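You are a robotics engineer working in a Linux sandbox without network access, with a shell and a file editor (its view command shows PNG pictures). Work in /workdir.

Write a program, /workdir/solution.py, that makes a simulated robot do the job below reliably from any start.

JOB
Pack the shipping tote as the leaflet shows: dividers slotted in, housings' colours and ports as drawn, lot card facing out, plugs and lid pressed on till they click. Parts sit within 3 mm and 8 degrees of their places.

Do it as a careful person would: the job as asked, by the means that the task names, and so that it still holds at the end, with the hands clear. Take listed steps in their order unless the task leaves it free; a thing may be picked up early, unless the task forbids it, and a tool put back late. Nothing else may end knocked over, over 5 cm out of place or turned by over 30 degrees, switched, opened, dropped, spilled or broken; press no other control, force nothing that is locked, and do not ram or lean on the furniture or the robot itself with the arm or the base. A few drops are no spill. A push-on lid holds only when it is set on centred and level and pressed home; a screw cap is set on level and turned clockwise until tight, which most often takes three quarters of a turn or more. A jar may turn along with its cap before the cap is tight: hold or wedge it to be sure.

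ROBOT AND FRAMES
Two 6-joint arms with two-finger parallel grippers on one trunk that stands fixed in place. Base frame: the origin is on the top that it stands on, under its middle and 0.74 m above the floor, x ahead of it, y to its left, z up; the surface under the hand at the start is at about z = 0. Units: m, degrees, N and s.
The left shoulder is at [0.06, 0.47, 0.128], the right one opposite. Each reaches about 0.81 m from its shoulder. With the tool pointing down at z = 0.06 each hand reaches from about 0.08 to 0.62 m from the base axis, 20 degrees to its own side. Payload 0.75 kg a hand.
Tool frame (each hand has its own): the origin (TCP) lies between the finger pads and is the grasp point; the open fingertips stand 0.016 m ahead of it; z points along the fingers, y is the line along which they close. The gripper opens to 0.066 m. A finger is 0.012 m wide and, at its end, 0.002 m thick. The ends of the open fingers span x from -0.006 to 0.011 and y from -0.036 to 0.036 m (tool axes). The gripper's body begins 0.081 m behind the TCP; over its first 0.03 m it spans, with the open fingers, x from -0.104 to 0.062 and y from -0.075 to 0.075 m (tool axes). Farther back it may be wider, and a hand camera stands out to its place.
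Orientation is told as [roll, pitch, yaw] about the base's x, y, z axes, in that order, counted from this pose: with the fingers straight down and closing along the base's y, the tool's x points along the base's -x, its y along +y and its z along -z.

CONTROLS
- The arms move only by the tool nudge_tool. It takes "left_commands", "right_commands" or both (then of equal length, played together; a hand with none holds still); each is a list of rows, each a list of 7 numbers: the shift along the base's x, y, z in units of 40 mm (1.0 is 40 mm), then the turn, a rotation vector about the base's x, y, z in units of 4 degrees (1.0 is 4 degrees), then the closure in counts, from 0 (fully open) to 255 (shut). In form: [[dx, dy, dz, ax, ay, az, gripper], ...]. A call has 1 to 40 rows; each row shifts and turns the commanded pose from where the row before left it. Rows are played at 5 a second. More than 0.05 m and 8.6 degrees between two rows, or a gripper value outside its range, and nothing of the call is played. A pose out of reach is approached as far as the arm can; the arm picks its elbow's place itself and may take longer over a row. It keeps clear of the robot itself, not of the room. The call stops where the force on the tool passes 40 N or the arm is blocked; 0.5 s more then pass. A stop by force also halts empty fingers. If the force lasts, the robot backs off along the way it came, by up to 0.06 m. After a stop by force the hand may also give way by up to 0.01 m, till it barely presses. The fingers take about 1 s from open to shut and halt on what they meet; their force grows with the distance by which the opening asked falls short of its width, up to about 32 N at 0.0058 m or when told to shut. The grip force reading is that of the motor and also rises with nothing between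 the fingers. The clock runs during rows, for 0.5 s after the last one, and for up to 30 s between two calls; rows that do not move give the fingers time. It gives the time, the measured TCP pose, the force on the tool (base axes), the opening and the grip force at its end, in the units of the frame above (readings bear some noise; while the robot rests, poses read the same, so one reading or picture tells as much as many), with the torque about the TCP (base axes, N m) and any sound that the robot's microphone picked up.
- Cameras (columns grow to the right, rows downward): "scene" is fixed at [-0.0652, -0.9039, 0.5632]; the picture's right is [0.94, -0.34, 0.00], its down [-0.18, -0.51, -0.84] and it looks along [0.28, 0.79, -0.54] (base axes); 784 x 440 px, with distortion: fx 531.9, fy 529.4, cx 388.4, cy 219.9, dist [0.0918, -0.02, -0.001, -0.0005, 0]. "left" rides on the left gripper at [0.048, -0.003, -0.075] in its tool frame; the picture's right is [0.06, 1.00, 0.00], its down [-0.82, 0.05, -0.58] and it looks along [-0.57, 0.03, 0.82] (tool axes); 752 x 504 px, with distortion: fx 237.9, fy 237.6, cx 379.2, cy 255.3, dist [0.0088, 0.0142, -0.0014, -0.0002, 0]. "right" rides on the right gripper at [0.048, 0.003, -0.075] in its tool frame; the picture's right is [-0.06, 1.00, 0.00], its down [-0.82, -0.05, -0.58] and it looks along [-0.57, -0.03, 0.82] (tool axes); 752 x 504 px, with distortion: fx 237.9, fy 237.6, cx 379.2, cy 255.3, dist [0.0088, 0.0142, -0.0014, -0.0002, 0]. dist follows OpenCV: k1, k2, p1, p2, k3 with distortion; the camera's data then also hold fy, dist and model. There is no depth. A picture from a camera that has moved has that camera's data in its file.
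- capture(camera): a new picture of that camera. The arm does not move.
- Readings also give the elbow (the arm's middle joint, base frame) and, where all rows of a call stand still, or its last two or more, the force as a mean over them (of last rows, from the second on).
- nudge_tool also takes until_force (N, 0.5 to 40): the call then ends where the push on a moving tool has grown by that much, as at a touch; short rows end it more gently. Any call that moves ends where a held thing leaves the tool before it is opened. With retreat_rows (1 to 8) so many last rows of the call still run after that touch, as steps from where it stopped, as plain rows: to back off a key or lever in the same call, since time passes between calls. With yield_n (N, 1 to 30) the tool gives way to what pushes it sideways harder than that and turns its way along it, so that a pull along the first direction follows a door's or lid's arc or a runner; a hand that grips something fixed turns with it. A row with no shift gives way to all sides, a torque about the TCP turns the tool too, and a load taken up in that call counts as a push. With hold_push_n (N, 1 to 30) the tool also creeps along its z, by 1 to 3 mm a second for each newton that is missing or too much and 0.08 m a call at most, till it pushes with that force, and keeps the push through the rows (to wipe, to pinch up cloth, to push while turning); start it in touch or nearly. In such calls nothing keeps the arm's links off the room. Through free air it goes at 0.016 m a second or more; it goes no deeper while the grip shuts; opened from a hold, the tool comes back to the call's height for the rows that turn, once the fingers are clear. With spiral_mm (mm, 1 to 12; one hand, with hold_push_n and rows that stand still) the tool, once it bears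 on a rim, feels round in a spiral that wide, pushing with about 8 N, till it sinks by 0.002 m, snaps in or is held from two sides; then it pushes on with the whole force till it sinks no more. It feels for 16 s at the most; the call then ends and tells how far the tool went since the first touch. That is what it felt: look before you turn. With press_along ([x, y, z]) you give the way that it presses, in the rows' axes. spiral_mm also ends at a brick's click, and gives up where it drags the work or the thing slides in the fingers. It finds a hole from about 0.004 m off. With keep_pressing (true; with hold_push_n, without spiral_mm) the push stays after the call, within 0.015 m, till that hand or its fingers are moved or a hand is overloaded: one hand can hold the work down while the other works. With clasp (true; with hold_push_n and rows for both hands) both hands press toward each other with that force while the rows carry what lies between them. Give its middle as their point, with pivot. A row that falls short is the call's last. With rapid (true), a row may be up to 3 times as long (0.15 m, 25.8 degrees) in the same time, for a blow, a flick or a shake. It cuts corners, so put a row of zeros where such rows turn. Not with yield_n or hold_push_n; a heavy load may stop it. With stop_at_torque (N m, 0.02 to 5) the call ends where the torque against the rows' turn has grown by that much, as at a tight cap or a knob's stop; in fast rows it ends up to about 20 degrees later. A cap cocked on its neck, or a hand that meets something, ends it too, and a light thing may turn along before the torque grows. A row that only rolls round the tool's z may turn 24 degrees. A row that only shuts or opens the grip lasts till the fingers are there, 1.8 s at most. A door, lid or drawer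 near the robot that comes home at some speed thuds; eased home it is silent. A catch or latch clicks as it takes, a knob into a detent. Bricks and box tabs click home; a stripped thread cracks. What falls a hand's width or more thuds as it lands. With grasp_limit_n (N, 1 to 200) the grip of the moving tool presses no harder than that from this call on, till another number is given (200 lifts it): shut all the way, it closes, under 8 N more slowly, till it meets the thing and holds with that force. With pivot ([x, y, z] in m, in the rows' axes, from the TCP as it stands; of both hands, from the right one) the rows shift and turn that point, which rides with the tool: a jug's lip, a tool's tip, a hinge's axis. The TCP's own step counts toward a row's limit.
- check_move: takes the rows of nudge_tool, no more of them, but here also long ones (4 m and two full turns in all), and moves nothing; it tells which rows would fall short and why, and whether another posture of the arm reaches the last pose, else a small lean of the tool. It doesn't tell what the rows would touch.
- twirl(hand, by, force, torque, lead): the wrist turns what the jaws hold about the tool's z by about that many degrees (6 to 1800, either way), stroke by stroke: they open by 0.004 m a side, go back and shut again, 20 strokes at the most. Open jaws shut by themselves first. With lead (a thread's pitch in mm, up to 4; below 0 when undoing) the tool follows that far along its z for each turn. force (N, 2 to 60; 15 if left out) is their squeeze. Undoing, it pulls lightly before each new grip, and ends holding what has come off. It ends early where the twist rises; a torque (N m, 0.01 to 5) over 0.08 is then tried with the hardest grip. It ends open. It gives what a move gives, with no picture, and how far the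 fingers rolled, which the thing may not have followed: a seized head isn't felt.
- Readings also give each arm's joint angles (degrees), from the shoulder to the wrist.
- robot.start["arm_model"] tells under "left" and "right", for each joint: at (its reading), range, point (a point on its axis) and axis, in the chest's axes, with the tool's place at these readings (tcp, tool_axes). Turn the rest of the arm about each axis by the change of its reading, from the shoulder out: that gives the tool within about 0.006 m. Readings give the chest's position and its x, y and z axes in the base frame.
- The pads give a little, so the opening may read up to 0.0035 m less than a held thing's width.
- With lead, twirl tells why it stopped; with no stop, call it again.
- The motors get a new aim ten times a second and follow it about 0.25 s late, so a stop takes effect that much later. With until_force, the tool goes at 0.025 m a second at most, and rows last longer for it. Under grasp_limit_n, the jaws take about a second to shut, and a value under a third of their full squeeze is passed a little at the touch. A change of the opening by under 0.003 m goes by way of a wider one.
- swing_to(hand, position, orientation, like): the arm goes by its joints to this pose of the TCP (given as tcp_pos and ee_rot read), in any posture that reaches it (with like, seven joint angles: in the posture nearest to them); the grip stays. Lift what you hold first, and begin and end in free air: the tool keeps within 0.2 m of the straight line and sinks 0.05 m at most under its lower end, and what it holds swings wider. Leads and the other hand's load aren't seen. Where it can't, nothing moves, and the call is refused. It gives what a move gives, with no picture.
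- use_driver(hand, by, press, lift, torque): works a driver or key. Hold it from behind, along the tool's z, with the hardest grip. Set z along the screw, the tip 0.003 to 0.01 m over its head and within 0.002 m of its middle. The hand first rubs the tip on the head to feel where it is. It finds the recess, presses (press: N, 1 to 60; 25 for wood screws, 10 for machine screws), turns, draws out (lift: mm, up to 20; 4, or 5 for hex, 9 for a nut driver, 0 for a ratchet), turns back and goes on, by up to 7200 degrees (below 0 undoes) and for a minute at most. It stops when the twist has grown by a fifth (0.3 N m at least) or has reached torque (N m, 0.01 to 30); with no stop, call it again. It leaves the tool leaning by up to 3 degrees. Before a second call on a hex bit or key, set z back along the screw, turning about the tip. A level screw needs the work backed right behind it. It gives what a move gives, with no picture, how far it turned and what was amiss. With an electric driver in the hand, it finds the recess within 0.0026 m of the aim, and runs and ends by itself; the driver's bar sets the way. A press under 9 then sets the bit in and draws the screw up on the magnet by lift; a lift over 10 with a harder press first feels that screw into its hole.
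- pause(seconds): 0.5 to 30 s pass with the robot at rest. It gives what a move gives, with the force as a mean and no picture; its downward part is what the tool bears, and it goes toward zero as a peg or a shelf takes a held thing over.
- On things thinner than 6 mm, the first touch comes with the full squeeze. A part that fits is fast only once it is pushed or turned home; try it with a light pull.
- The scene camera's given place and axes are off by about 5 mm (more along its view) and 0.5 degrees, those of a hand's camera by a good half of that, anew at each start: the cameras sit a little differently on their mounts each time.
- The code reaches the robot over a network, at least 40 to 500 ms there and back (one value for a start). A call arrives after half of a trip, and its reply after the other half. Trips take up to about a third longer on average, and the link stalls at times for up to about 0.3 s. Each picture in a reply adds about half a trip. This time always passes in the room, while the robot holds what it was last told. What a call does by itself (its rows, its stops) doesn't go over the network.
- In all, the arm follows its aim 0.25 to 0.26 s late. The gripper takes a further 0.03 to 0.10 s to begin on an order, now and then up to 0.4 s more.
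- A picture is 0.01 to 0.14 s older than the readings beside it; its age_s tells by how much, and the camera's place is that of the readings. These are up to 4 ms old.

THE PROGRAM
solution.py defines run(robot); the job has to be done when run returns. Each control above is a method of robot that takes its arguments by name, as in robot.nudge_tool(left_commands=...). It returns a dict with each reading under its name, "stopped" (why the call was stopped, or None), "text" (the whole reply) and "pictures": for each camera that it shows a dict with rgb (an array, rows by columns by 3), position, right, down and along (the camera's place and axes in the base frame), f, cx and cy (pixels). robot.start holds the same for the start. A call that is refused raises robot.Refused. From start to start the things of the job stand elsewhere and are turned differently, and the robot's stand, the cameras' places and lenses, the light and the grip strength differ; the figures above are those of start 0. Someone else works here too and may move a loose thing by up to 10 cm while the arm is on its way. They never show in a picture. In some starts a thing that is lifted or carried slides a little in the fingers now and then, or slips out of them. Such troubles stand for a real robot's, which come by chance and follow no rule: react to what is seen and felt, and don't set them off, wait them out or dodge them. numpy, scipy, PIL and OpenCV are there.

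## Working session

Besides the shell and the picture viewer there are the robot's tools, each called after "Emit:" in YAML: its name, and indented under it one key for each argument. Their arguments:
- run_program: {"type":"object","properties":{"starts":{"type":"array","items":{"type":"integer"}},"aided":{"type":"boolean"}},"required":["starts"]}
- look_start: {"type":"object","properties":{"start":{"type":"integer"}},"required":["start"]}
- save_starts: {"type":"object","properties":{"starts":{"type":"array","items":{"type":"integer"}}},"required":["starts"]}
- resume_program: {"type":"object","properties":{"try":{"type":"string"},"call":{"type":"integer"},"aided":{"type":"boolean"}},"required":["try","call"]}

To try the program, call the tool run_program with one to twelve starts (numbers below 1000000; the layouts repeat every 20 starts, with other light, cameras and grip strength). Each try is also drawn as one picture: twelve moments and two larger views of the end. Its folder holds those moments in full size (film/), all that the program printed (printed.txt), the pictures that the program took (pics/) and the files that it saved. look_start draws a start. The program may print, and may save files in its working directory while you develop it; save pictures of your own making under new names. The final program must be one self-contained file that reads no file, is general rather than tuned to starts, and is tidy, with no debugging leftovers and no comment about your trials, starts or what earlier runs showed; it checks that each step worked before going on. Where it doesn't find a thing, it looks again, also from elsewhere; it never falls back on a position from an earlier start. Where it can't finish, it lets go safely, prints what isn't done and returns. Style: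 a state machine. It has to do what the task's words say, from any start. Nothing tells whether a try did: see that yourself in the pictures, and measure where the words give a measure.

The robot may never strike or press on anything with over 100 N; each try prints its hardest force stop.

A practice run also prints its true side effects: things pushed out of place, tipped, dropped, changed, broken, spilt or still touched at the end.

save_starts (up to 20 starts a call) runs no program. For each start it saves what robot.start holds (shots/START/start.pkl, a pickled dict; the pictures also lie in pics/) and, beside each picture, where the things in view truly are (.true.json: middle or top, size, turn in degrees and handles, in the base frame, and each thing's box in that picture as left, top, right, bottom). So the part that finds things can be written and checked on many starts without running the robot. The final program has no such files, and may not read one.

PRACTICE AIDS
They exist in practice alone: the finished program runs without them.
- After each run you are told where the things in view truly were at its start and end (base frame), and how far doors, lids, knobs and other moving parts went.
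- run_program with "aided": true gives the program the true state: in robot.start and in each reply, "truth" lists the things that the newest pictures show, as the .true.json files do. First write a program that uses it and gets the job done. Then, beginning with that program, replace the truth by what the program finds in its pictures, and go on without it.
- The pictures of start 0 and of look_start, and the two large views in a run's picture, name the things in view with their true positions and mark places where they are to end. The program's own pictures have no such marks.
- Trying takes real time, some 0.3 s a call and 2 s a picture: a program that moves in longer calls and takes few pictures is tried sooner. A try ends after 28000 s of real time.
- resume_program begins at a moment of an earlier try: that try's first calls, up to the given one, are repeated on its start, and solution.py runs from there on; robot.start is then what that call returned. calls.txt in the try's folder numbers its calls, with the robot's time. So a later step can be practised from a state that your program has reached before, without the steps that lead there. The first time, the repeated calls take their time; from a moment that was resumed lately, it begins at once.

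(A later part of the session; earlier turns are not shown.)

```bash
cd /workdir && python3 - <<'E'
from ed import *
sub('20_','''        return np.ptp(self.corners[:, 2]) < 6 * MM
''','''        return np.ptp(self.corners[:, 2]) < 6 * MM

    @property
    def levelled(self):
        """Its pose, but for the slight lean of a plate that stands on edge or lies flat."""
        across = self.pose[:3, 1]
        if self.on_edge:
            top = apply(self.pose, (self.shape.body.high[2] - 6 * MM) * UP)
            return turned_about(self.pose, top, np.cross(across, across * (1, 1, 0)))
        return turned_about(self.pose, self.middle, np.cross(across, across * UP) * self.flat)
''')
cut('88_','def gripping(','class Handler','')
s=open(path('88_')).read().replace('gripping(part, leg)','part.levelled @ leg.grasp');open(path('88_'),'w').write(s)
sub('88_','''        self.scene.forget(part)
        if leg.in_place:''','''        self.scene.forget(part)
        leg.source = part.pose
        if leg.in_place:''')
sub('80_','''        legs = [cheapest(Leg(arm''','''        poses = part.shape.alike(part.levelled)
        legs = [cheapest(Leg(arm''','''for pose in part.shape.alike(part.pose))
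                for arm''','''for pose in poses)
                for arm''',
'''def nearest_alike(''','''def foot_room(arm, pose):
    return length((apply(pose, HAND_CORE) - arm.shoulder)[:, :2]).min() - FOOT_ZONE


def nearest_alike(''',
'''        foot_room = length((apply(pose, HAND_CORE) - arm.shoulder)[:, :2]).min() - FOOT_ZONE
''','',
'or foot_room < 0','or foot_room(arm, pose) < 0',
'''                + max(1 - foot_room / 0.025, 0) * 6''','''                + max(1 - foot_room(arm, pose) / 0.025, 0) * 6''',
'''        return any(arm.allows(arm.posture(pose))
''','''        return any(arm.allows(arm.posture(pose)) and foot_room(arm, pose) > 0
''')
sub('90_','''        leans = place.shape is CARD and abs(off[:, 1]).max() > 2.6 * MM
        if leans or length''','''        if length''',
'''        return replace(leg, grasp=inverse(leg.arm.held.pose), cost=0.0, final=True, taker=None)
''','''        held = leg.arm.held.pose
        return Leg(leg.arm, leg.shape, leg.grip, inverse(held), 0.0, leg.arm.tool @ held)
''',
'''                self.surveyor.examine_tote(place.shape)
        return not''','''                if place.shape is CARD:
                    # It may only lean in its holder, so it is first sought there.
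                    self.scene.remember(Thing(CARD, place.target(self.scene.tote)))
                else:
                    self.surveyor.examine_tote(place.shape)
        return not''')
sub('50_','''        q[free] += 0.75 * np.linalg.lstsq(weights[:, None] * rates, weights * miss, rcond=None)[0]
''','''        step = 0.75 * np.linalg.lstsq(weights[:, None] * rates, weights * miss, rcond=None)[0]
        q[free] += step / max(abs(step).max() / (8 * DEG), 1)
''',
'''            miss = self.miss(goal, point)
            if self.touches and''','''            miss = self.miss(goal, point)
            if length(miss[:3]) > 0.04:
                raise Trouble(f"the {self.name} hand is far from where it should be")
            if self.touches and''')
E
python3 build.py -; cat > /tmp/a.py <<'E'
import sys;sys.path.insert(0,'/workdir/dev')
from rp import *
import os,core as c
from scipy.spatial.transform import Rotation
# foot room at stops, and at all view poses that were reached without complaint
ok=[]
for run in sorted(os.listdir('runs')):
    if run[:3] in('023','024','025','026','027'):
        L=recs(run)
        for n,(m,k,r) in enumerate(L):
            for a in ('left','right'):
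                if (m=='nudge_tool' and a+'_commands' in k and 'robot\'s body' in r['text']) or (m=='capture' and k['camera']==a):
                    if a+'_ee_rot' not in r: r=[l[2] for l in L[:n] if a+'_ee_rot' in l[2]][-1]
                    pose=c.frame(Rotation.from_euler('xyz',r[a+'_ee_rot'],degrees=True).as_matrix(),r[a+'_tcp_pos'])@c.DOWNWARD
                    d=c.length((c.apply(pose,c.HAND_CORE)-c.SHOULDERS[a])[:,:2]);f=d.min()-c.FOOT_ZONE
                    if m=='capture': ok.append((round(f*1e3),round(c.apply(pose,c.HAND_CORE)[d.argmin(),2]*1e3)))
                    elif 'start36' not in run: print(run,n,a,'foot %d'%(f*1e3),'z',int(c.apply(pose,c.HAND_CORE)[d.argmin(),2]*1e3),re.findall(r'short by \S+',r['text'])[:1])
ok.sort();print(len(ok),sum(o[0]<0 for o in ok),ok[:400:10])
E
python3 /tmp/a.py
```

```text
023_start27 455 right foot 20 z 176 []
023_start27 461 right foot 21 z 171 ['short by 0.012']
026_start43 166 left foot 2 z 152 ['short by 0.007']
026_start43 172 left foot 3 z 151 ['short by 0.006']
027_start23 174 left foot 2 z 152 ['short by 0.008']
027_start23 180 left foot 3 z 152 ['short by 0.004']
027_start23 185 left foot 1 z 154 ['short by 0.005']
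6342 156 [(-88, 368), (-68, 382), (-42, 298), (-39, 302), (-37, 303), (-36, 301), (-34, 295), (-32, 286), (-30, 212), (-28, 290), (-27, 366), (-24, 223), (-19, 286), (-10, 201), (-7, 303), (-2, 303), (1, 290), (4, 233), (7, 177), (9, 150), (11, 191), (14, 151), (18, 105), (20, 74), (22, 161), (23, 274), (25, 299), (26, 182), (27, 293), (29, 194), (29, 291), (30, 221), (31, 152), (31, 302), (33, 183), (34, 69), (34, 155), (35, 154), (35, 323), (37, 112)]
```

```bash
cd /workdir && grep -H 'out of reach' runs/02[3-7]*/log.txt | grep -v '027_start36\|026_start43\|027_start23' | sed 's/runs.//;s/log.txt//;s/hand out of reach, approached as far as the arm can//' | cut -c1-260; cat > /tmp/a.py <<'E'
import sys;sys.path.insert(0,'/workdir/dev')
from rp import *
import traceback
for run,N in (('027_start41',155),('027_start21',215)):
    m=loadrun(run);m.KEEP=lambda n:False
    fo=m.Arm.follow
    def g(s,P,*a,**k):
        n=m.G['r'].n
        if n>=N-1:
            print(n,s.name,[f.name for f in traceback.extract_stack()[-6:-1]],'q',s.q/m.DEG);print(np.array(P)/m.DEG)
        return fo(s,P,*a,**k)
    m.Arm.follow=g
    replay(m,run,N)
E
python3 /tmp/a.py
```

```text
023_start26/:471    TEXT ["right : row 1 (row 1: the arm can't take that pose from this posture; short by 0.0 m and 4.0 degrees)"]
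023_start27/:461    TEXT ["right : row 1 (row 1: the arm would meet the robot's body; short by 0.012 m and 2.0 degrees)"]
024_start39/:210    TEXT ['right : row 15 (row 15: the arm is stretched; short by 0.011 m and 2.0 degrees)']
025_start42/:163    TEXT ['right : row 20 (row 20: the arm is stretched; short by 0.006 m and 7.0 degrees)']
027_start21/:215    TEXT ['left : row 22 (row 22: the arm is stretched; short by 0.009 m and 4.0 degrees)']
027_start41/:155    TEXT ['left : row 22 (row 22: the arm is stretched; short by 0.009 m and 4.0 degrees)']
154 left ['views_of', 'view_from', '<genexpr>', 'travel', 'go'] q [-64.9  29.7  72.7   1.   76.3  86.5]
[[-64.9  28.1  65.7   1.   84.9  86.6]
 [-29.8  38.9  27.5   0.3 105.3 -28.2]
 [-29.8  42.6  30.6   0.3 105.6 -28.2]]
155 left ['views_of', 'view_from', '<genexpr>', 'travel', 'go'] q [-31.2  45.2  16.6   1.9 112.6 -24.5]
[[-59.3  26.3  42.6  -5.  112.  -59.7]]
214 left ['views_of', 'view_from', '<genexpr>', 'travel', 'go'] q [-66.2  30.2  71.7   3.6  77.   84.9]
[[-66.2  28.7  64.6   3.5  85.6  85.4]
 [-29.9  38.3  28.4  -0.  105.3 -28.3]
 [-29.9  42.1  31.4  -0.  105.6 -28.2]]
215 left ['views_of', 'view_from', '<genexpr>', 'travel', 'go'] q [-31.5  45.3  16.    1.9 113.3 -24.4]
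[[-59.3  27.   41.5  -5.4 112.6 -59.8]]
```

```bash
cd /workdir && python3 - <<'E'
from ed import *
sub('80_','''def foot_room(arm, pose):
    return length((apply(pose, HAND_CORE) - arm.shoulder)[:, :2]).min() - FOOT_ZONE


''','',
'''        if body_room < 6 * MM or''','''        foot_room = length((apply(pose, HAND_CORE) - arm.shoulder)[:, :2]).min() - FOOT_ZONE
        if body_room < 6 * MM or''',
'or foot_room(arm, pose) < 0','or foot_room < 0','foot_room(arm, pose) / 0.025','foot_room / 0.025',' and foot_room(arm, pose) > 0','',
'''q), 0.05))
''','''q), 0.05), 10 * DEG)
''')
sub('50_','def nearest(self, pose):','def nearest(self, pose, margin=0.0):','if q[2] > self.LOW[2]:','if q[2] > self.LOW[2] + margin:')
E
cat > dev/c2.py <<'E'
STEPS=STEPS[:2]+STEPS[5:6];G['cap']=450
_lev=Thing.levelled.fget
def _first(s,part,leg): G['tilt']=part.shape is CARD and not G.get('n');G['n']=G.get('n',0)+(part.shape is CARD)
hook(Handler,'pick',None,_first)
def _levelled(part):
    p=_lev(part)
    if G.get('tilt') and _sy._getframe(1).f_code.co_name in('reach','pick'):
        w=min(G['p'].scene.wood,key=lambda w:w.distance(part.middle));out=np.sign((part.middle-w.middle)@part.pose[:3,1])
        return turned_about(p,part.middle+0.015*UP,-out*10*DEG*part.pose[:3,0])
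    return p
Thing.levelled=property(_levelled)
def _rel(s,arm):
    if arm.held.shape is CARD and _sy._getframe(2).f_code.co_name=='insert' and not G.get('tipped'):
        G['tipped']=1;log('NOTE tip');arm.asked_opening=0.005;h=arm.held;arm.held=None;arm.move(shift(*-0.006*s.scene.tote[:3,1])@arm.tool,0.01);arm.held=h
hook(Handler,'release',None,_rel)
E
python3 build.py dev/wrap.py dev/x4.py dev/c2.py
```

```text
(no output)
```

Emit:
run_program:
  starts: [43,36,21,23]
  aided: true

```text
start 43: the program ran to its end; ended at 457 s after 262 calls; force stops 0; side effects: none; picture: runs/028_start43/film.png
truly, at the start (base frame, m): shipping tote middle [0.31, 0.083, 0.025], turned -89.0 degrees; long divider middle [0.28, 0.337, 0.021], turned -115.0 degrees; short divider middle [0.249, 0.352, 0.021], turned -115.0 degrees; short divider middle [0.218, 0.366, 0.021], turned -115.0 degrees; lot card middle [0.188, 0.381, 0.025], turned -115.0 degrees; valve housing middle [0.113, -0.035, 0.011], turned 127.0 degrees; valve housing middle [0.496, -0.469, 0.011], turned 58.0 degrees; valve housing middle [0.346, -0.153, 0.011], turned 9.0 degrees; valve housing middle [0.155, -0.343, 0.011], turned 141.0 degrees; valve housing middle [0.454, 0.01, 0.011], turned -103.0 degrees; valve housing middle [0.154, -0.138, 0.011], turned 91.0 degrees; port plug middle [0.297, -0.241, 0.011], turned 78.0 degrees; port plug middle [0.486, -0.178, 0.011], turned 64.0 degrees; port plug middle [0.378, -0.212, 0.011], turned 129.0 degrees; port plug middle [0.326, -0.077, 0.011], turned -138.0 degrees; port plug middle [0.381, -0.299, 0.011], turned -93.0 degrees
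truly, at the end (base frame, m): shipping tote middle [0.311, 0.08, 0.025], turned -88.0 degrees; long divider middle [0.319, 0.08, 0.025], turned -88.0 degrees; short divider middle [0.318, 0.119, 0.025], turned 1.0 degrees; short divider middle [0.32, 0.042, 0.025], turned 2.0 degrees; lot card middle [0.24, 0.077, 0.028], turned -89.0 degrees; valve housing middle [0.113, -0.035, 0.011], turned 127.0 degrees; valve housing middle [0.496, -0.469, 0.011], turned 58.0 degrees; valve housing middle [0.346, -0.153, 0.011], turned 9.0 degrees; valve housing middle [0.155, -0.343, 0.011], turned 141.0 degrees; valve housing middle [0.454, 0.01, 0.011], turned -103.0 degrees; valve housing middle [0.154, -0.138, 0.011], turned 91.0 degrees; port plug middle [0.297, -0.241, 0.011], turned 78.0 degrees; port plug middle [0.486, -0.178, 0.011], turned 64.0 degrees; port plug middle [0.378, -0.212, 0.011], turned 129.0 degrees; port plug middle [0.326, -0.077, 0.011], turned -138.0 degrees; port plug middle [0.381, -0.299, 0.011], turned -93.0 degrees
The lot card is not in its place.
The tote is packed.

start 36: the program ran to its end; ended at 579 s after 336 calls; force stops 0; side effects: none; picture: runs/028_start36/film.png
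truly, at the start (base frame, m): shipping tote middle [0.216, 0.084, 0.025], turned 78.0 degrees; long divider middle [0.291, 0.43, 0.021], turned -87.0 degrees; short divider middle [0.257, 0.428, 0.021], turned -87.0 degrees; short divider middle [0.223, 0.426, 0.021], turned -87.0 degrees; lot card middle [0.189, 0.425, 0.025], turned -87.0 degrees; valve housing middle [0.128, -0.127, 0.011], turned -177.0 degrees; valve housing middle [0.354, -0.053, 0.011], turned -104.0 degrees; valve housing middle [0.458, 0.057, 0.011], turned 126.0 degrees; valve housing middle [0.433, -0.241, 0.011], turned -32.0 degrees; valve housing middle [0.186, -0.244, 0.011], turned -159.0 degrees; valve housing middle [0.224, -0.133, 0.011], turned 71.0 degrees; port plug middle [0.474, -0.097, 0.011], turned 46.0 degrees; port plug middle [0.279, -0.371, 0.011], turned 35.0 degrees; port plug middle [0.488, -0.319, 0.011], turned -29.0 degrees; port plug middle [0.62, -0.221, 0.011], turned -26.0 degrees; port plug middle [0.171, -0.172, 0.011], turned 119.0 degrees
truly, at the end (base frame, m): shipping tote middle [0.215, 0.085, 0.025], turned 78.0 degrees; long divider middle [0.207, 0.087, 0.025], turned -102.0 degrees; short divider middle [0.199, 0.05, 0.025], turned -12.0 degrees; short divider middle [0.215, 0.123, 0.025], turned -12.0 degrees; lot card middle [0.285, 0.069, 0.028], turned 78.0 degrees; valve housing middle [0.128, -0.127, 0.011], turned -177.0 degrees; valve housing middle [0.354, -0.053, 0.011], turned -104.0 degrees; valve housing middle [0.458, 0.057, 0.011], turned 126.0 degrees; valve housing middle [0.433, -0.241, 0.011], turned -32.0 degrees; valve housing middle [0.186, -0.244, 0.011], turned -159.0 degrees; valve housing middle [0.224, -0.133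, 0.011], turned 71.0 degrees; port plug middle [0.474, -0.097, 0.011], turned 46.0 degrees; port plug middle [0.279, -0.371, 0.011], turned 35.0 degrees; port plug middle [0.488, -0.319, 0.011], turned -29.0 degrees; port plug middle [0.171, -0.172, 0.011], turned 119.0 degrees; port plug middle [0.2, -0.304, 0.011], turned 143.0 degrees
The lot card is not in its place.
The tote is packed.

start 21: the program ran to its end; ended at 433 s after 286 calls; force stops 0; side effects: none; picture: runs/028_start21/film.png
truly, at the start (base frame, m): shipping tote middle [0.285, 0.075, 0.025], turned 120.0 degrees; long divider middle [0.239, 0.353, 0.021], turned -58.0 degrees; short divider middle [0.21, 0.335, 0.021], turned -58.0 degrees; short divider middle [0.181, 0.318, 0.021], turned -58.0 degrees; lot card middle [0.152, 0.3, 0.025], turned -58.0 degrees; valve housing middle [0.147, -0.336, 0.011], turned -109.0 degrees; valve housing middle [0.258, -0.46, 0.011], turned -168.0 degrees; valve housing middle [0.332, -0.288, 0.011], turned -168.0 degrees; valve housing middle [0.54, -0.326, 0.011], turned 138.0 degrees; valve housing middle [0.08, -0.143, 0.011], turned 71.0 degrees; valve housing middle [0.1, -0.055, 0.011], turned 137.0 degrees; port plug middle [0.31, -0.181, 0.011], turned 31.0 degrees; port plug middle [0.243, -0.103, 0.011], turned 13.0 degrees; port plug middle [0.417, -0.152, 0.011], turned 85.0 degrees; port plug middle [0.294, -0.131, 0.011], turned -138.0 degrees; port plug middle [0.142, -0.252, 0.011], turned 169.0 degrees
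truly, at the end (base frame, m): shipping tote middle [0.288, 0.073, 0.025], turned 120.0 degrees; long divider middle [0.281, 0.069, 0.025], turned -60.0 degrees; short divider middle [0.3, 0.037, 0.025], turned -150.0 degrees; short divider middle [0.262, 0.102, 0.025], turned -150.0 degrees; lot card middle [0.35, 0.108, 0.028], turned 120.0 degrees; valve housing middle [0.147, -0.336, 0.011], turned -109.0 degrees; valve housing middle [0.258, -0.46, 0.011], turned -168.0 degrees; valve housing middle [0.332, -0.288, 0.011], turned -168.0 degrees; valve housing middle [0.54, -0.326, 0.011], turned 138.0 degrees; valve housing middle [0.08, -0.143, 0.011], turned 71.0 degrees; valve housing middle [0.1, -0.055, 0.011], turned 137.0 degrees; port plug middle [0.31, -0.181, 0.011], turned 31.0 degrees; port plug middle [0.243, -0.103, 0.011], turned 13.0 degrees; port plug middle [0.417, -0.152, 0.011], turned 85.0 degrees; port plug middle [0.294, -0.131, 0.011], turned -138.0 degrees; port plug middle [0.142, -0.252, 0.011], turned 169.0 degrees
The lot card is not in its place.
The tote is packed.

start 23: the program ran to its end; ended at 437 s after 269 calls; force stops 0; side effects: none; picture: runs/028_start23/film.png
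truly, at the start (base frame, m): shipping tote middle [0.31, 0.083, 0.025], turned -89.0 degrees; long divider middle [0.279, 0.337, 0.021], turned -115.0 degrees; short divider middle [0.249, 0.352, 0.021], turned -115.0 degrees; short divider middle [0.218, 0.366, 0.021], turned -115.0 degrees; lot card middle [0.187, 0.381, 0.025], turned -115.0 degrees; valve housing middle [0.113, -0.035, 0.011], turned 127.0 degrees; valve housing middle [0.496, -0.469, 0.011], turned 58.0 degrees; valve housing middle [0.346, -0.152, 0.011], turned 9.0 degrees; valve housing middle [0.156, -0.343, 0.011], turned 141.0 degrees; valve housing middle [0.454, 0.01, 0.011], turned -103.0 degrees; port plug middle [0.297, -0.241, 0.011], turned 78.0 degrees; port plug middle [0.486, -0.178, 0.011], turned 64.0 degrees; port plug middle [0.378, -0.212, 0.011], turned 129.0 degrees; port plug middle [0.326, -0.077, 0.011], turned -138.0 degrees; port plug middle [0.381, -0.299, 0.011], turned -93.0 degrees; port plug middle [0.251, -0.38, 0.011], turned 44.0 degrees
truly, at the end (base frame, m): shipping tote middle [0.31, 0.078, 0.025], turned -88.0 degrees; long divider middle [0.319, 0.079, 0.025], turned -88.0 degrees; short divider middle [0.317, 0.117, 0.025], turned 2.0 degrees; short divider middle [0.32, 0.041, 0.025], turned 2.0 degrees; lot card middle [0.239, 0.075, 0.028], turned -88.0 degrees; valve housing middle [0.113, -0.035, 0.011], turned 127.0 degrees; valve housing middle [0.496, -0.469, 0.011], turned 58.0 degrees; valve housing middle [0.346, -0.152, 0.011], turned 9.0 degrees; valve housing middle [0.156, -0.343, 0.011], turned 141.0 degrees; valve housing middle [0.454, 0.01, 0.011], turned -103.0 degrees; valve housing middle [0.154, -0.137, 0.011], turned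 91.0 degrees; port plug middle [0.297, -0.241, 0.011], turned 78.0 degrees; port plug middle [0.378, -0.212, 0.011], turned 129.0 degrees; port plug middle [0.326, -0.077, 0.011], turned -138.0 degrees; port plug middle [0.381, -0.299, 0.011], turned -93.0 degrees; port plug middle [0.251, -0.38, 0.011], turned 44.0 degrees
The lot card is not in its place.
The tote is packed.
```

```bash
cd /workdir && R=$(ls runs | grep ^028); ./ev $R | cut -c1-900; ./judge $R | sed 's/valv.*lot/lot/'
```

```text
== 028_start21
 longL shorL shorL | 161 lotL c8.8 l30: <171 wood 19379:0.62> | 174 lotL c8.5 l30: <195 read> h!199 S <205 tip> p!225 p!228 [228 The lot card is not in its place.] BAD228 | 228 lotL c0.8 l0: <247 read> h!249 h!251 s257 h!262 s268 h!273 S ok [286 The tote is packed.]
== 028_start23
 longL shorL shorL | 167 lotL c11.1 l30: [170 pick: the left arm was stopped: it fell short] | 173 lotL c12.3 l30: [176 pick: the left arm was stopped: it fell short] | 178 lotL c12.7 l30: <190 read> h!194 s199 S <210 tip> p!221 p!227 p!230 p!233 [233 The lot card is not in its place.] BAD233 | 233 lotL c0.8 l0: <250 read> S ok [269 The tote is packed.]
== 028_start36
[10 prepare: the leaflet's stand is not in sight] longL shorL shorL | 187 lotL c10.3 l30: <202 read> s211 h!216 s223 S <232 tip> p!237 p!246 p!249 p!252 p!255 [255 The lot card is not in its place.] BAD255 | 255 lotL c0.9 l0: <258 drag [-15.7 3.3]> m!260 EX274- <274 drag [ 3.3 -14.6]> EX291+ | 291 lotR c10.3 l45 PASS FALLEN: <316 carry INSERT l 0.4> <320 read> S ok [336 The tote is packed.]
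== 028_start43
 longL shorL shorL | 176 lotL c9.9 l15: [179 pick: the left arm was stopped: it fell short] | 182 lotL c11.8 l30: <196 read> S <208 tip> p!228 p!231 [231 The lot card is not in its place.] BAD231 | 231 lotL c0.8 l0: <244 read> S ok [262 The tote is packed.]
start21 long 0.8/0 shor 1.5/0 lot 0.7/0 tote(0!) 0.0/0 | tote moves
start23 long 0.7/0 shor 0.9/0 lot 0.6/0 tote(0!) 0.0/0 | tote moves
start36 long 0.7/0 shor 1.3/0 lot 1.2/0 tote(0!) 0.0/0 | tote moves
start43 long 0.9/0 shor 1.3/1 lot 0.6/1 tote(0!) 0.0/0 | tote moves
```

```bash
cd /workdir && ./lg 028_start36 223 261 130 | grep -v ' tote .*\[' | grep -v notsits; python3 dev/tr.py 028_start36 225 292 card; ./lg 028_start21 228 240 130 | grep -v ' tote .*\[';  ./lg 028_start43 231 240 130 | grep -v ' tote .*\['; ./lg 028_start23 233 243 130 | grep -v ' tote .*\['
```

```text
223 at [-2.5 -3.4 13.8 -0.7 0.3 0.1] F [-1.6 3.4 8.3] w1.2 
223 SEAT False {'feel': False}
224 at [ 1.3 -2.1 50.1 0.2 -0.4 0. ] F [-0.5 0.1 -2.4] w1.2 
225 held right 1.00 20 [-1. -0.2 -0.3 0. 0.7 0.1] 
226 held left 0.77 43 [-0. 0.3 0. 0.1 0. -0. ] 
227 at [ 0.5 0.6 20.2 0.3 -0.3 0.3] F [0.5 0.7 0.7] w1.2 
228 held right 0.94 17 [ 0.9 -0.3 9.7 -0.1 -0. 0.1] 
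229 held left 0.87 39 [-0. 0.8 0. -1.3 0. -0.8] 
230 at [-1.6 -1.8 23.7 -1.4 0.3 -0.2] F [-0.3 2.4 7.8] w1.2 
231 TEXT ['the left tool went since the first touch: [0.0083, 0.0035, -0.0199]', 'stopped in row 15 (left hand): it sank and bears
231 at [ 5.4 -8.8 2.6 -0.7 -2.3 0.3] F [-1.4 1.1 4.3] w1.2 {'push': 6, , 'spiral_mm': 3}
232 at [ 5.4 -8.8 2.7 -0.8 -2.4 0.2] F [ 0.3 -0.7 -0.6] w1.2 
232 SEAT True {'feel': True}
232 NOTE tip
237 packed 0.00 0 [0. 0. 0. 0. 0. 0.] FAIL
240 packed 0.43 20 [-0. -0.1 0.1 -0. 0.5 1.4] 
243 packed 0.50 23 [-0. -0.8 0.4 1. 0.6 1.6] 
246 packed 0.39 15 [ 1.7 2.4 -1.9 -3.9 1.7 -1.2] FAIL
249 packed 0.33 2 [ 2.7 0.1 0. -0.1 4.2 -0.1] FAIL
252 packed 0.00 0 [0. 0. 0. 0. 0. 0.] FAIL
255 packed 0.00 0 [0. 0. 0. 0. 0. 0.] FAIL
255 PRINT The lot card is not in its place.
255 remember lot (281,68,27 y77) 
255 CHECK False 1
255 CHOOSE t=427 lot (281,68,27 y77) [ 0. -80.2] left cost 0.9 lean 0 
258 measure left 0.38 19 [-0.1 -3.6 0.1 1. 0.4 2.4] 
258 NOTE drag [-15.7 3.3]
260 remember lot (310,66,2 y80 FALLEN) 
260 measure left 1.00 50 [ 0. 1.2 -0.1 -0. 0.1 -0. ] FAIL
225 lot [289  69  76] y79 t1 z[56 97]
228 lot [286  71  46] y80 t2 z[25 67]
237 lot [314  68   1] y80 t90 z[0 2]
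287 lot [320  54   1] y80 t90 z[0 2]
228 packed 0.00 0 [0. 0. 0. 0. 0. 0.] FAIL
228 notsits lot card [ 0. -80.2]
228 PRINT The lot card is not in its place.
228 remember lot (345,110,27 y120) 
228 CHECK False 1
228 CHOOSE t=354 lot (345,110,27 y120) [ 0. -80.2] left cost 0.8 lean 0 
231 measure left 0.95 55 [-3.3 -0.8 0.3 5.8 4.7 -0.7] 
233 measure left 0.99 66 [-0.3 0.7 0.1 1. -1. 0.5] 
236 grip 1.2
237 at [-3.7 -2.7 0.9 0.2 3.7 -0.4] F [ 1.9 -2.3 -0.4] w1.2 
238 at [-3.6 -2.5 1. 0.5 3.7 -0.5] F [ 2.4 -2.1 -0.6] w1.2 
239 at [-2.7 -2.3 0.9 0.2 3.4 -0.5] F [ 2.7 -1.7 0.3] w1.2 
240 at [-3.7 1.1 54.1 0.1 3. -1. ] F [ 0.8 -1.1 -1.2] w1.2 
231 packed 0.71 5 [-0. -0.1 0. 0.4 -0.1 0.2] FAIL
231 notsits lot card [ 0. -80.2]
231 PRINT The lot card is not in its place.
231 remember lot (236,80,27 y-88) 
231 CHECK False 1
231 CHOOSE t=404 lot (236,80,27 y-88) [ 0. -80.2] left cost 0.8 lean 0 
234 measure left 1.00 20 [ 0.7 -4. 0. 1.5 0.2 -0. ] 
236 measure left 1.00 28 [ 0.5 0.4 0. -0.3 0.2 -0.2] 
239 grip 1.4
240 at [ 0.1 -3. 52.5 0.2 1. 0.4] F [ 0.1 0.4 -1.6] w1.4 
233 packed 0.29 2 [-0. 0.3 0.1 -0.4 -0.2 -0.4] FAIL
233 notsits lot card [ 0. -80.2]
233 PRINT The lot card is not in its place.
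233 remember lot (239,78,27 y-88) 
233 CHECK False 1
233 CHOOSE t=382 lot (239,78,27 y-88) [ 0. -80.2] left cost 0.8 lean 0 
236 measure left 1.00 49 [ 0.6 -5.5 0.2 -0.7 0.4 -0.1] 
238 measure left 0.99 69 [0.3 0.8 0.4 1. 0.1 0.1] 
```

```bash
cd /workdir && python3 - <<'E'
from ed import *
cut('80_','''        off = difference(nearest_alike''','''def grasps(''','''        off = difference(self.source, self.target)
        if self.shape is CARD:
            return self.final and length(off[:3] * (1, 1, 2)) < 7 * MM and length(off[3:]) < 20 * DEG
        return (self.final and self.shape in (PLUG, LID) and self.source[2, 2] > 0.98
                and length(off[:3] * (2, 2, 1)) < 7 * MM)


''')
s=open(path('80_')).read();i=s.index('def nearest_alike');j=s.index('@dataclass\nclass Leg');na=s[i:j];open(path('80_'),'w').write(s[:i]+s[j:])
sub('88_','class Handler:',na+'class Handler:',
'''            return height() < 0.4 * place.entry
''','''            return height() < 0.4 * place.entry and length(arm.miss(goal, foot)[:2]) < 6 * MM
''')
E
python3 build.py - ; cat > /tmp/a.py <<'E'
import sys;sys.path.insert(0,'/workdir/dev')
from rp import *
run='028_start36'
m=loadrun(run);m.KEEP=lambda n:False;ims=[];lab=[];f=m.View.fit
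def g(v,edges,guess,cov,*a,**k):
    r=f(v,edges,guess,cov,*a,**k)
    if edges is m.LEAFLET.edges:
        ims.append(show(m,v,[m.Thing(m.LEAFLET,r.pose)]));lab.append('%d %.2f %d w%.2f'%(v.n,r.share,r.count,r.weakest))
    return r
m.View.fit=g
replay(m,run,30)
mont(ims[:6],3,'v/m.png',.66,lab);print(lab)
E
rm -f v/m.png; python3 /tmp/a.py
```

```text
['8 0.57 144 w0.40', '10 0.63 152 w0.14', '18 0.23 61 w0.21', '20 0.69 163 w0.51']
```

View /workdir/v/m.png

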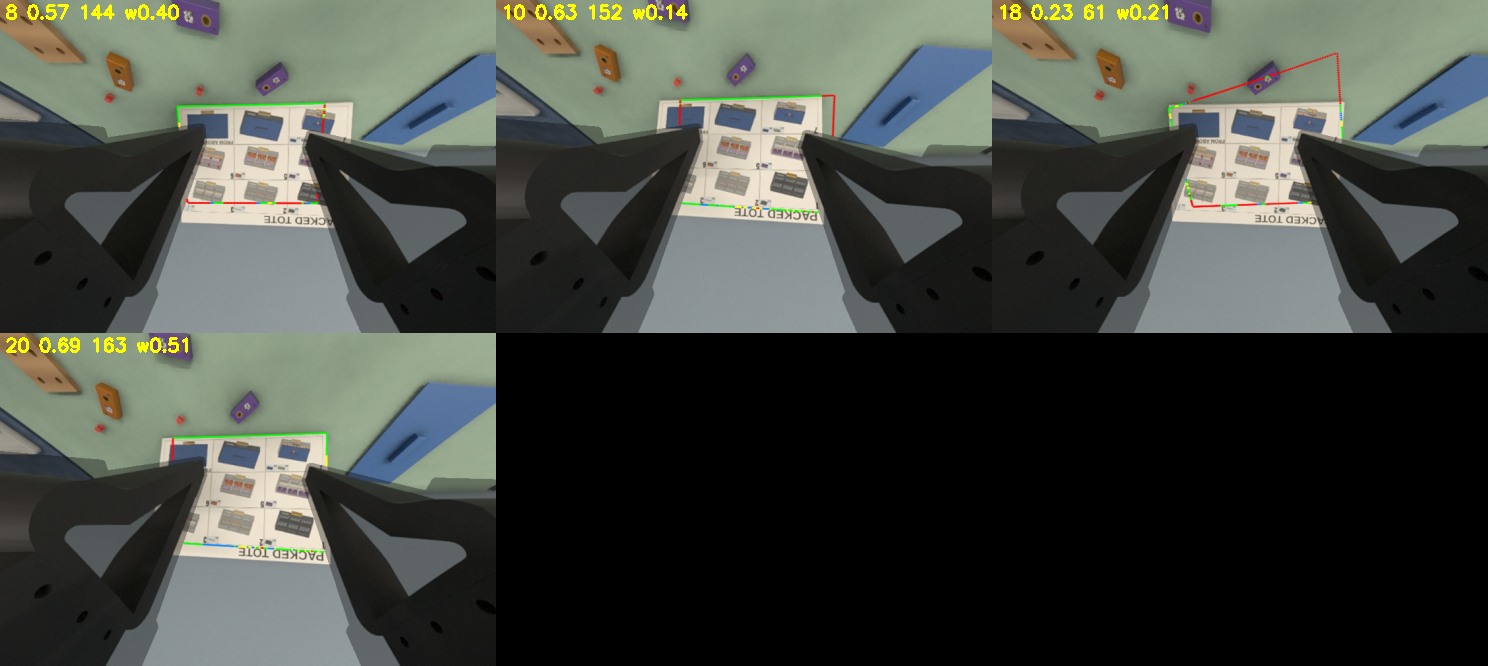

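```bash
cd /workdir && python3 - <<'E'
from ed import *
sub('60_','''def leaflet_in(view, near):
    guess = near @ LEAFLET_LEAN
    covariance = on_table(guess, 70, 5, 3, 0.5)
''','''def leaflet_in(view, guess, doubt):
    covariance = doubt + on_table(guess, 70, 5, 3, 0.5)
''')
sub('85_','''        arm = self.scene.arms[0]
        for y, elevation in''','''        arm, guess = self.scene.arms[0], standing(0.5, -0.04) @ LEAFLET_LEAN
        for y, elevation in''',
'''                leaflet = leaflet_in(self.scene.look(arm), standing(0.5, -0.04))
''','''                doubt = self.scene.calibration.doubt(arm.name, arm.q, guess)
                leaflet = leaflet_in(self.scene.look(arm), guess, doubt)
''')
E
python3 build.py -; cat > /tmp/a.py <<'E'
import sys;sys.path.insert(0,'/workdir/dev')
from rp import *
import os,core as c
ims={};out=[]
for run in sorted(os.listdir('runs')):
    if run[:3] not in('021','022','023','024','025','028','020','019'): continue
    lay=int(run.split('start')[1])%20
    if run[:3] in('019','020','021','022') and lay in ims: continue
    m=loadrun(run);m.KEEP=lambda n:False;li=m.leaflet_in;res=[]
    def g(v,near):
        r=li(v,near);sc=m.G['p'].scene;guess=near@m.LEAFLET_LEAN
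        cov=sc.calibration.doubt('left',sc.arms[0].q,guess)+c.on_table(guess,70,5,3,.5)
        f=v.fit(c.LEAFLET.edges,guess,cov,start=v.search(c.LEAFLET.body,c.WHITE,guess,cov,rim=0.02,rounds=9))
        res.append('%s%.2f%s z%d'%('+' if r else '-',f.share,'+' if f.good(.6,60) else '-',f.pose[2,3]*1e3))
        if f.good(.6,60):
            Y,Z=np.meshgrid(np.linspace(.07,-.21,370),np.linspace(.19,.09,132))
            px=v.project(c.apply(f.pose,np.stack([0*Y,Y,Z],-1))).astype(np.float32)
            ims[lay]=gam(cv2.remap(np.ascontiguousarray(v.rgb[:,:,::-1]),px,None,cv2.INTER_CUBIC))
        return r
    m.leaflet_in=g
    try: replay(m,run,26)
    except Exception as e: res.append(repr(e)[:30])
    out.append(run[1:3]+':'+run[9:]+' '+' '.join(res))
print(' | '.join(out))
mont([ims[k] for k in sorted(ims)],4,'v/m.png',1,sorted(ims))
E
rm -f v/m.png; python3 /tmp/a.py
```

```text
19:0 +1.00+ z2 +1.00+ z4 | 19:1 +1.00+ z12 -1.00+ z6 +0.86+ z5 | 19:2 +1.00+ z12 +1.00+ z5 | 19:3 +1.00+ z19 +1.00+ z6 | 19:4 +1.00+ z7 +1.00+ z5 | 19:6 +1.00+ z-6 +1.00+ z5 | 21:10 +1.00+ z0 +1.00+ z6 | 21:11 +1.00+ z-10 +1.00+ z5 | 21:12 +1.00+ z14 | 21:14 +1.00+ z5 +1.00+ z5 | 21:15 +1.00+ z0 +1.00+ z5 | 21:16 -1.00+ z43 -1.00+ z25 -1.00+ z43 +1.00+ z25 | 21:18 +1.00+ z0 | 21:9 +1.00+ z16 +1.00+ z5 | 23:20 +1.00+ z1 +1.00+ z2 | 23:21 +1.00+ z11 +1.00+ z5 | 23:22 +1.00+ z12 +1.00+ z5 | 23:23 +1.00+ z20 +1.00+ z4 | 23:24 +1.00+ z7 +1.00+ z5 | 23:26 +1.00+ z-6 +1.00+ z5 | 23:27 +1.00+ z-3 +1.00+ z5 | 23:28 +1.00+ z29 +1.00+ z4 | 23:33 +1.00+ z-15 +1.00+ z5 | 23:37 -0.97+ z-19 +1.00+ z-12 +1.00+ z4 | 24:25 +1.00+ z4 +1.00+ z5 | 24:29 +1.00+ z16 +1.00+ z6 | 24:30 +1.00+ z0 +1.00+ z6 | 24:31 +1.00+ z-9 +1.00+ z6 | 24:32 +1.00+ z14 | 24:35 +1.00+ z0 +1.00+ z6 | 24:36 -1.00+ z42 +1.00+ z24 +1.00+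 z7 | 24:37 -0.99+ z-19 +1.00+ z-12 +1.00+ z4 | 24:38 +1.00+ z0 +1.00+ z5 | 24:39 +1.00+ z6 +1.00+ z6 | 25:20 +1.00+ z0 +1.00+ z4 | 25:32 -1.00+ z15 +1.00+ z12 | 25:35 +1.00+ z0 +1.00+ z6 | 25:36 -1.00+ z43 -1.00+ z26 -1.00+ z42 +1.00+ z25 | 25:41 +1.00+ z12 +1.00+ z5 | 25:42 +1.00+ z12 +1.00+ z5 | 25:43 +1.00+ z19 +1.00+ z6 | 25:44 +1.00+ z6 | 28:21 +1.00+ z11 +1.00+ z5 | 28:23 +1.00+ z19 +1.00+ z4 | 28:36 -1.00+ z42 -1.00+ z26 -1.00+ z43 +1.00+ z25 | 28:43 +1.00+ z18 +1.00+ z5
```

View /workdir/v/m.png

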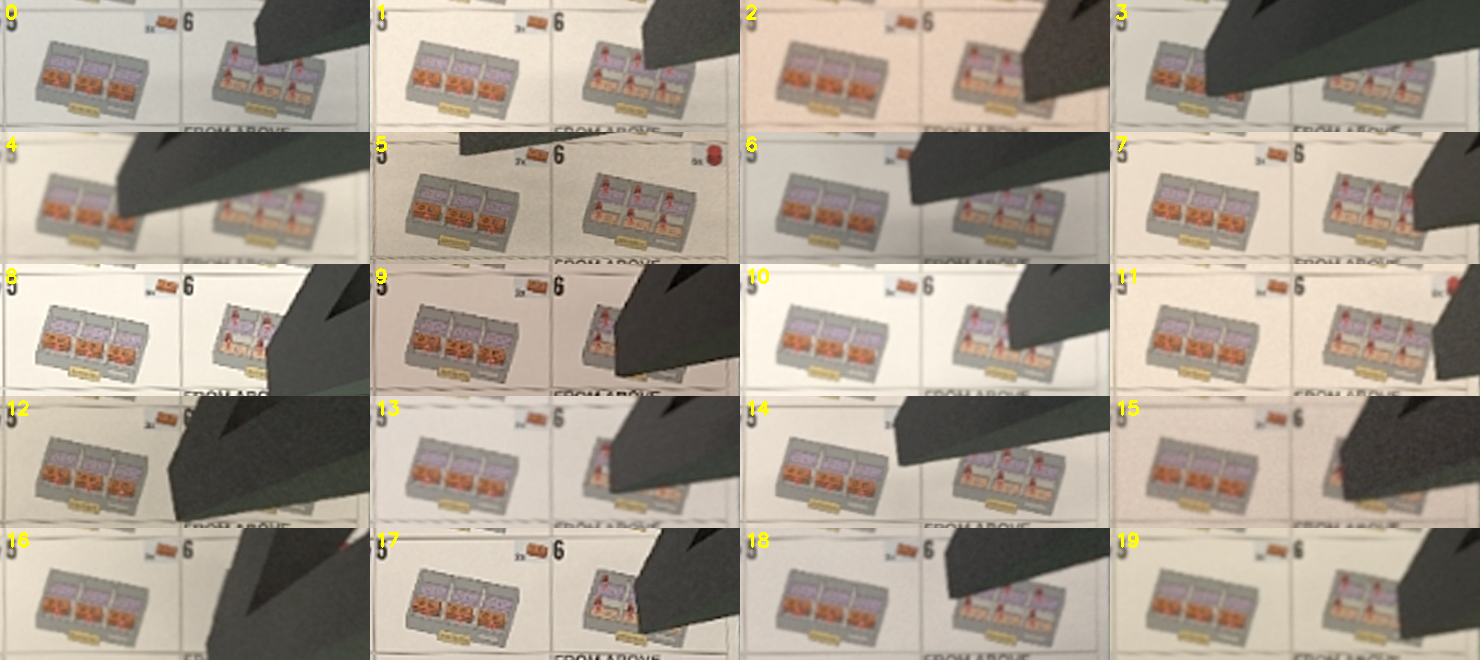

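```bash
cd /workdir && echo "WHICH=('divider','card');PROB=1;SPAN=(0.1,0.75);G['cap']=800
STEPS=STEPS[:2]+STEPS[5:6]" > dev/c1.py && python3 build.py dev/wrap.py dev/x4.py dev/drop.py dev/c1.py
```

```text
(no output)
```

Emit:
run_program:
  starts: [45,46,47,48]
  aided: true

```text
start 45: the program ran to its end; ended at 1475 s after 801 calls; force stops 0; side effects: none; picture: runs/029_start45/film.png
truly, at the start (base frame, m): shipping tote middle [0.282, 0.068, 0.025], turned 94.0 degrees; long divider middle [0.255, 0.35, 0.021], turned -72.0 degrees; short divider middle [0.222, 0.34, 0.021], turned -72.0 degrees; short divider middle [0.19, 0.329, 0.021], turned -72.0 degrees; lot card middle [0.157, 0.319, 0.025], turned -72.0 degrees; valve housing middle [0.227, -0.259, 0.011], turned -20.0 degrees; valve housing middle [0.167, -0.129, 0.011], turned 59.0 degrees; valve housing middle [0.118, -0.244, 0.011], turned 35.0 degrees; valve housing middle [0.141, 0.104, 0.011], turned 105.0 degrees; valve housing middle [0.242, -0.125, 0.011], turned 79.0 degrees; valve housing middle [0.053, -0.162, 0.011], turned 23.0 degrees; port plug middle [0.195, -0.189, 0.011], turned 175.0 degrees; port plug middle [0.497, -0.382, 0.011], turned -166.0 degrees; port plug middle [0.11, -0.345, 0.011], turned -2.0 degrees; port plug middle [0.454, -0.353, 0.011], turned -64.0 degrees; port plug middle [0.338, -0.243, 0.011], turned -156.0 degrees
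truly, at the end (base frame, m): shipping tote middle [0.284, 0.065, 0.025], turned 95.0 degrees; long divider middle [0.275, 0.064, 0.025], turned 95.0 degrees; short divider middle [0.272, 0.103, 0.025], turned 5.0 degrees; short divider middle [0.061, 0.029, 0.002], turned 100.0 degrees; lot card middle [0.157, 0.319, 0.025], turned -72.0 degrees; valve housing middle [0.227, -0.259, 0.011], turned -20.0 degrees; valve housing middle [0.167, -0.129, 0.011], turned 59.0 degrees; valve housing middle [0.118, -0.244, 0.011], turned 35.0 degrees; valve housing middle [0.141, 0.104, 0.011], turned 105.0 degrees; valve housing middle [0.242, -0.125, 0.011], turned 79.0 degrees; valve housing middle [0.053, -0.162, 0.011], turned 23.0 degrees; port plug middle [0.195, -0.189, 0.011], turned 175.0 degrees; port plug middle [0.497, -0.382, 0.011], turned -166.0 degrees; port plug middle [0.11, -0.345, 0.011], turned -2.0 degrees; port plug middle [0.454, -0.353, 0.011], turned -64.0 degrees; port plug middle [0.338, -0.243, 0.011], turned -156.0 degrees
CRASH

start 46: the program ran to its end; ended at 1813 s after 801 calls; force stops 0; side effects: none; picture: runs/029_start46/film.png
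truly, at the start (base frame, m): shipping tote middle [0.268, 0.027, 0.025], turned -102.0 degrees; long divider middle [0.217, 0.311, 0.021], turned -76.0 degrees; short divider middle [0.184, 0.303, 0.021], turned -76.0 degrees; short divider middle [0.151, 0.294, 0.021], turned -76.0 degrees; lot card middle [0.118, 0.286, 0.025], turned -76.0 degrees; valve housing middle [0.417, -0.009, 0.011], turned 47.0 degrees; valve housing middle [0.265, -0.252, 0.011], turned -11.0 degrees; valve housing middle [0.323, -0.181, 0.011], turned 48.0 degrees; valve housing middle [0.242, -0.32, 0.011], turned -82.0 degrees; valve housing middle [0.099, -0.096, 0.011], turned 60.0 degrees; valve housing middle [0.078, -0.184, 0.011], turned -138.0 degrees; port plug middle [0.291, -0.541, 0.011], turned -174.0 degrees; port plug middle [0.422, -0.187, 0.011], turned 43.0 degrees; port plug middle [0.519, -0.314, 0.011], turned -13.0 degrees; port plug middle [0.15, -0.14, 0.011], turned 2.0 degrees; port plug middle [0.323, -0.352, 0.011], turned -30.0 degrees
truly, at the end (base frame, m): shipping tote middle [0.268, 0.029, 0.025], turned -101.0 degrees; long divider middle [0.276, 0.027, 0.025], turned -102.0 degrees; short divider middle [0.284, 0.064, 0.025], turned -12.0 degrees; short divider middle [0.293, 0.059, 0.043], turned -72.0 degrees; lot card middle [0.114, 0.286, 0.025], turned -76.0 degrees; valve housing middle [0.417, -0.009, 0.011], turned 47.0 degrees; valve housing middle [0.265, -0.252, 0.011], turned -11.0 degrees; valve housing middle [0.323, -0.181, 0.011], turned 48.0 degrees; valve housing middle [0.242, -0.32, 0.011], turned -82.0 degrees; valve housing middle [0.099, -0.096, 0.011], turned 60.0 degrees; valve housing middle [0.078, -0.184, 0.011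], turned -138.0 degrees; port plug middle [0.291, -0.541, 0.011], turned -174.0 degrees; port plug middle [0.422, -0.187, 0.011], turned 43.0 degrees; port plug middle [0.519, -0.314, 0.011], turned -13.0 degrees; port plug middle [0.15, -0.14, 0.011], turned 2.0 degrees; port plug middle [0.323, -0.352, 0.011], turned -30.0 degrees
CRASH

start 47: the program ran to its end; ended at 614 s after 340 calls; force stops 0; side effects: none; picture: runs/029_start47/film.png
truly, at the start (base frame, m): shipping tote middle [0.21, 0.102, 0.025], turned 104.0 degrees; long divider middle [0.345, 0.37, 0.021], turned -79.0 degrees; short divider middle [0.311, 0.363, 0.021], turned -79.0 degrees; short divider middle [0.278, 0.356, 0.021], turned -79.0 degrees; lot card middle [0.245, 0.35, 0.025], turned -79.0 degrees; valve housing middle [0.107, -0.19, 0.011], turned 70.0 degrees; valve housing middle [0.318, -0.225, 0.011], turned 66.0 degrees; valve housing middle [0.314, -0.087, 0.011], turned 98.0 degrees; valve housing middle [0.206, -0.222, 0.011], turned 81.0 degrees; valve housing middle [0.416, -0.124, 0.011], turned 154.0 degrees; valve housing middle [0.523, -0.281, 0.011], turned 96.0 degrees; port plug middle [0.195, -0.126, 0.011], turned 32.0 degrees; port plug middle [0.458, -0.383, 0.011], turned 57.0 degrees; port plug middle [0.183, -0.392, 0.011], turned 129.0 degrees; port plug middle [0.339, -0.53, 0.011], turned -23.0 degrees; port plug middle [0.377, -0.3, 0.011], turned 60.0 degrees
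truly, at the end (base frame, m): shipping tote middle [0.208, 0.099, 0.025], turned 103.0 degrees; long divider middle [0.199, 0.097, 0.025], turned -77.0 degrees; short divider middle [0.191, 0.134, 0.025], turned 13.0 degrees; short divider middle [0.208, 0.059, 0.025], turned 13.0 degrees; lot card middle [0.278, 0.115, 0.028], turned 102.0 degrees; valve housing middle [0.107, -0.19, 0.011], turned 70.0 degrees; valve housing middle [0.318, -0.225, 0.011], turned 66.0 degrees; valve housing middle [0.314, -0.087, 0.011], turned 98.0 degrees; valve housing middle [0.206, -0.222, 0.011], turned 81.0 degrees; valve housing middle [0.416, -0.124, 0.011], turned 154.0 degrees; valve housing middle [0.523, -0.281, 0.011], turned 96.0 degrees; port plug middle [0.195, -0.126, 0.011], turned 32.0 degrees; port plug middle [0.458, -0.383, 0.011], turned 57.0 degrees; port plug middle [0.183, -0.392, 0.011], turned 129.0 degrees; port plug middle [0.339, -0.53, 0.011], turned -23.0 degrees; port plug middle [0.377, -0.3, 0.011], turned 60.0 degrees
The tote is packed.

start 48: the program ran to its end; ended at 2295 s after 801 calls; force stops 0; side effects: none; picture: runs/029_start48/film.png
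truly, at the start (base frame, m): shipping tote middle [0.267, 0.075, 0.025], turned 90.0 degrees; long divider middle [0.246, 0.328, 0.021], turned -65.0 degrees; short divider middle [0.216, 0.313, 0.021], turned -65.0 degrees; short divider middle [0.185, 0.299, 0.021], turned -65.0 degrees; lot card middle [0.154, 0.285, 0.025], turned -65.0 degrees; valve housing middle [0.445, 0.082, 0.011], turned 152.0 degrees; valve housing middle [0.395, -0.085, 0.011], turned 157.0 degrees; valve housing middle [0.258, -0.15, 0.011], turned 53.0 degrees; valve housing middle [0.395, -0.528, 0.011], turned 21.0 degrees; valve housing middle [0.359, -0.252, 0.011], turned -158.0 degrees; valve housing middle [0.462, -0.291, 0.011], turned 174.0 degrees; port plug middle [0.229, -0.502, 0.011], turned 163.0 degrees; port plug middle [0.222, -0.306, 0.011], turned 67.0 degrees; port plug middle [0.267, -0.306, 0.011], turned 78.0 degrees; port plug middle [0.387, -0.455, 0.011], turned 64.0 degrees; port plug middle [0.201, -0.231, 0.011], turned -33.0 degrees
truly, at the end (base frame, m): shipping tote middle [0.268, 0.075, 0.025], turned 90.0 degrees; long divider middle [0.26, 0.075, 0.025], turned -90.0 degrees; short divider middle [0.259, 0.113, 0.025], turned 0.0 degrees; short divider middle [0.24, 0.121, 0.046], turned -60.0 degrees; lot card middle [0.152, 0.284, 0.025], turned -66.0 degrees; valve housing middle [0.445, 0.082, 0.011], turned 152.0 degrees; valve housing middle [0.258, -0.15, 0.011], turned 53.0 degrees; valve housing middle [0.395, -0.528, 0.011], turned 21.0 degrees; valve housing middle [0.359, -0.252, 0.011], turned -158.0 degrees; valve housing middle [0.462, -0.291, 0.011], turned 174.0 degrees; port plug middle [0.227, -0.415, 0.011], turned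 -25.0 degrees; port plug middle [0.229, -0.502, 0.011], turned 163.0 degrees; port plug middle [0.387, -0.455, 0.011], turned 64.0 degrees; port plug middle [0.201, -0.231, 0.011], turned -33.0 degrees; tote lid middle [0.529, 0.382, 0.014], turned 6.0 degrees; divider holder middle [0.198, 0.305, 0.008], turned -66.0 degrees
CRASH
```

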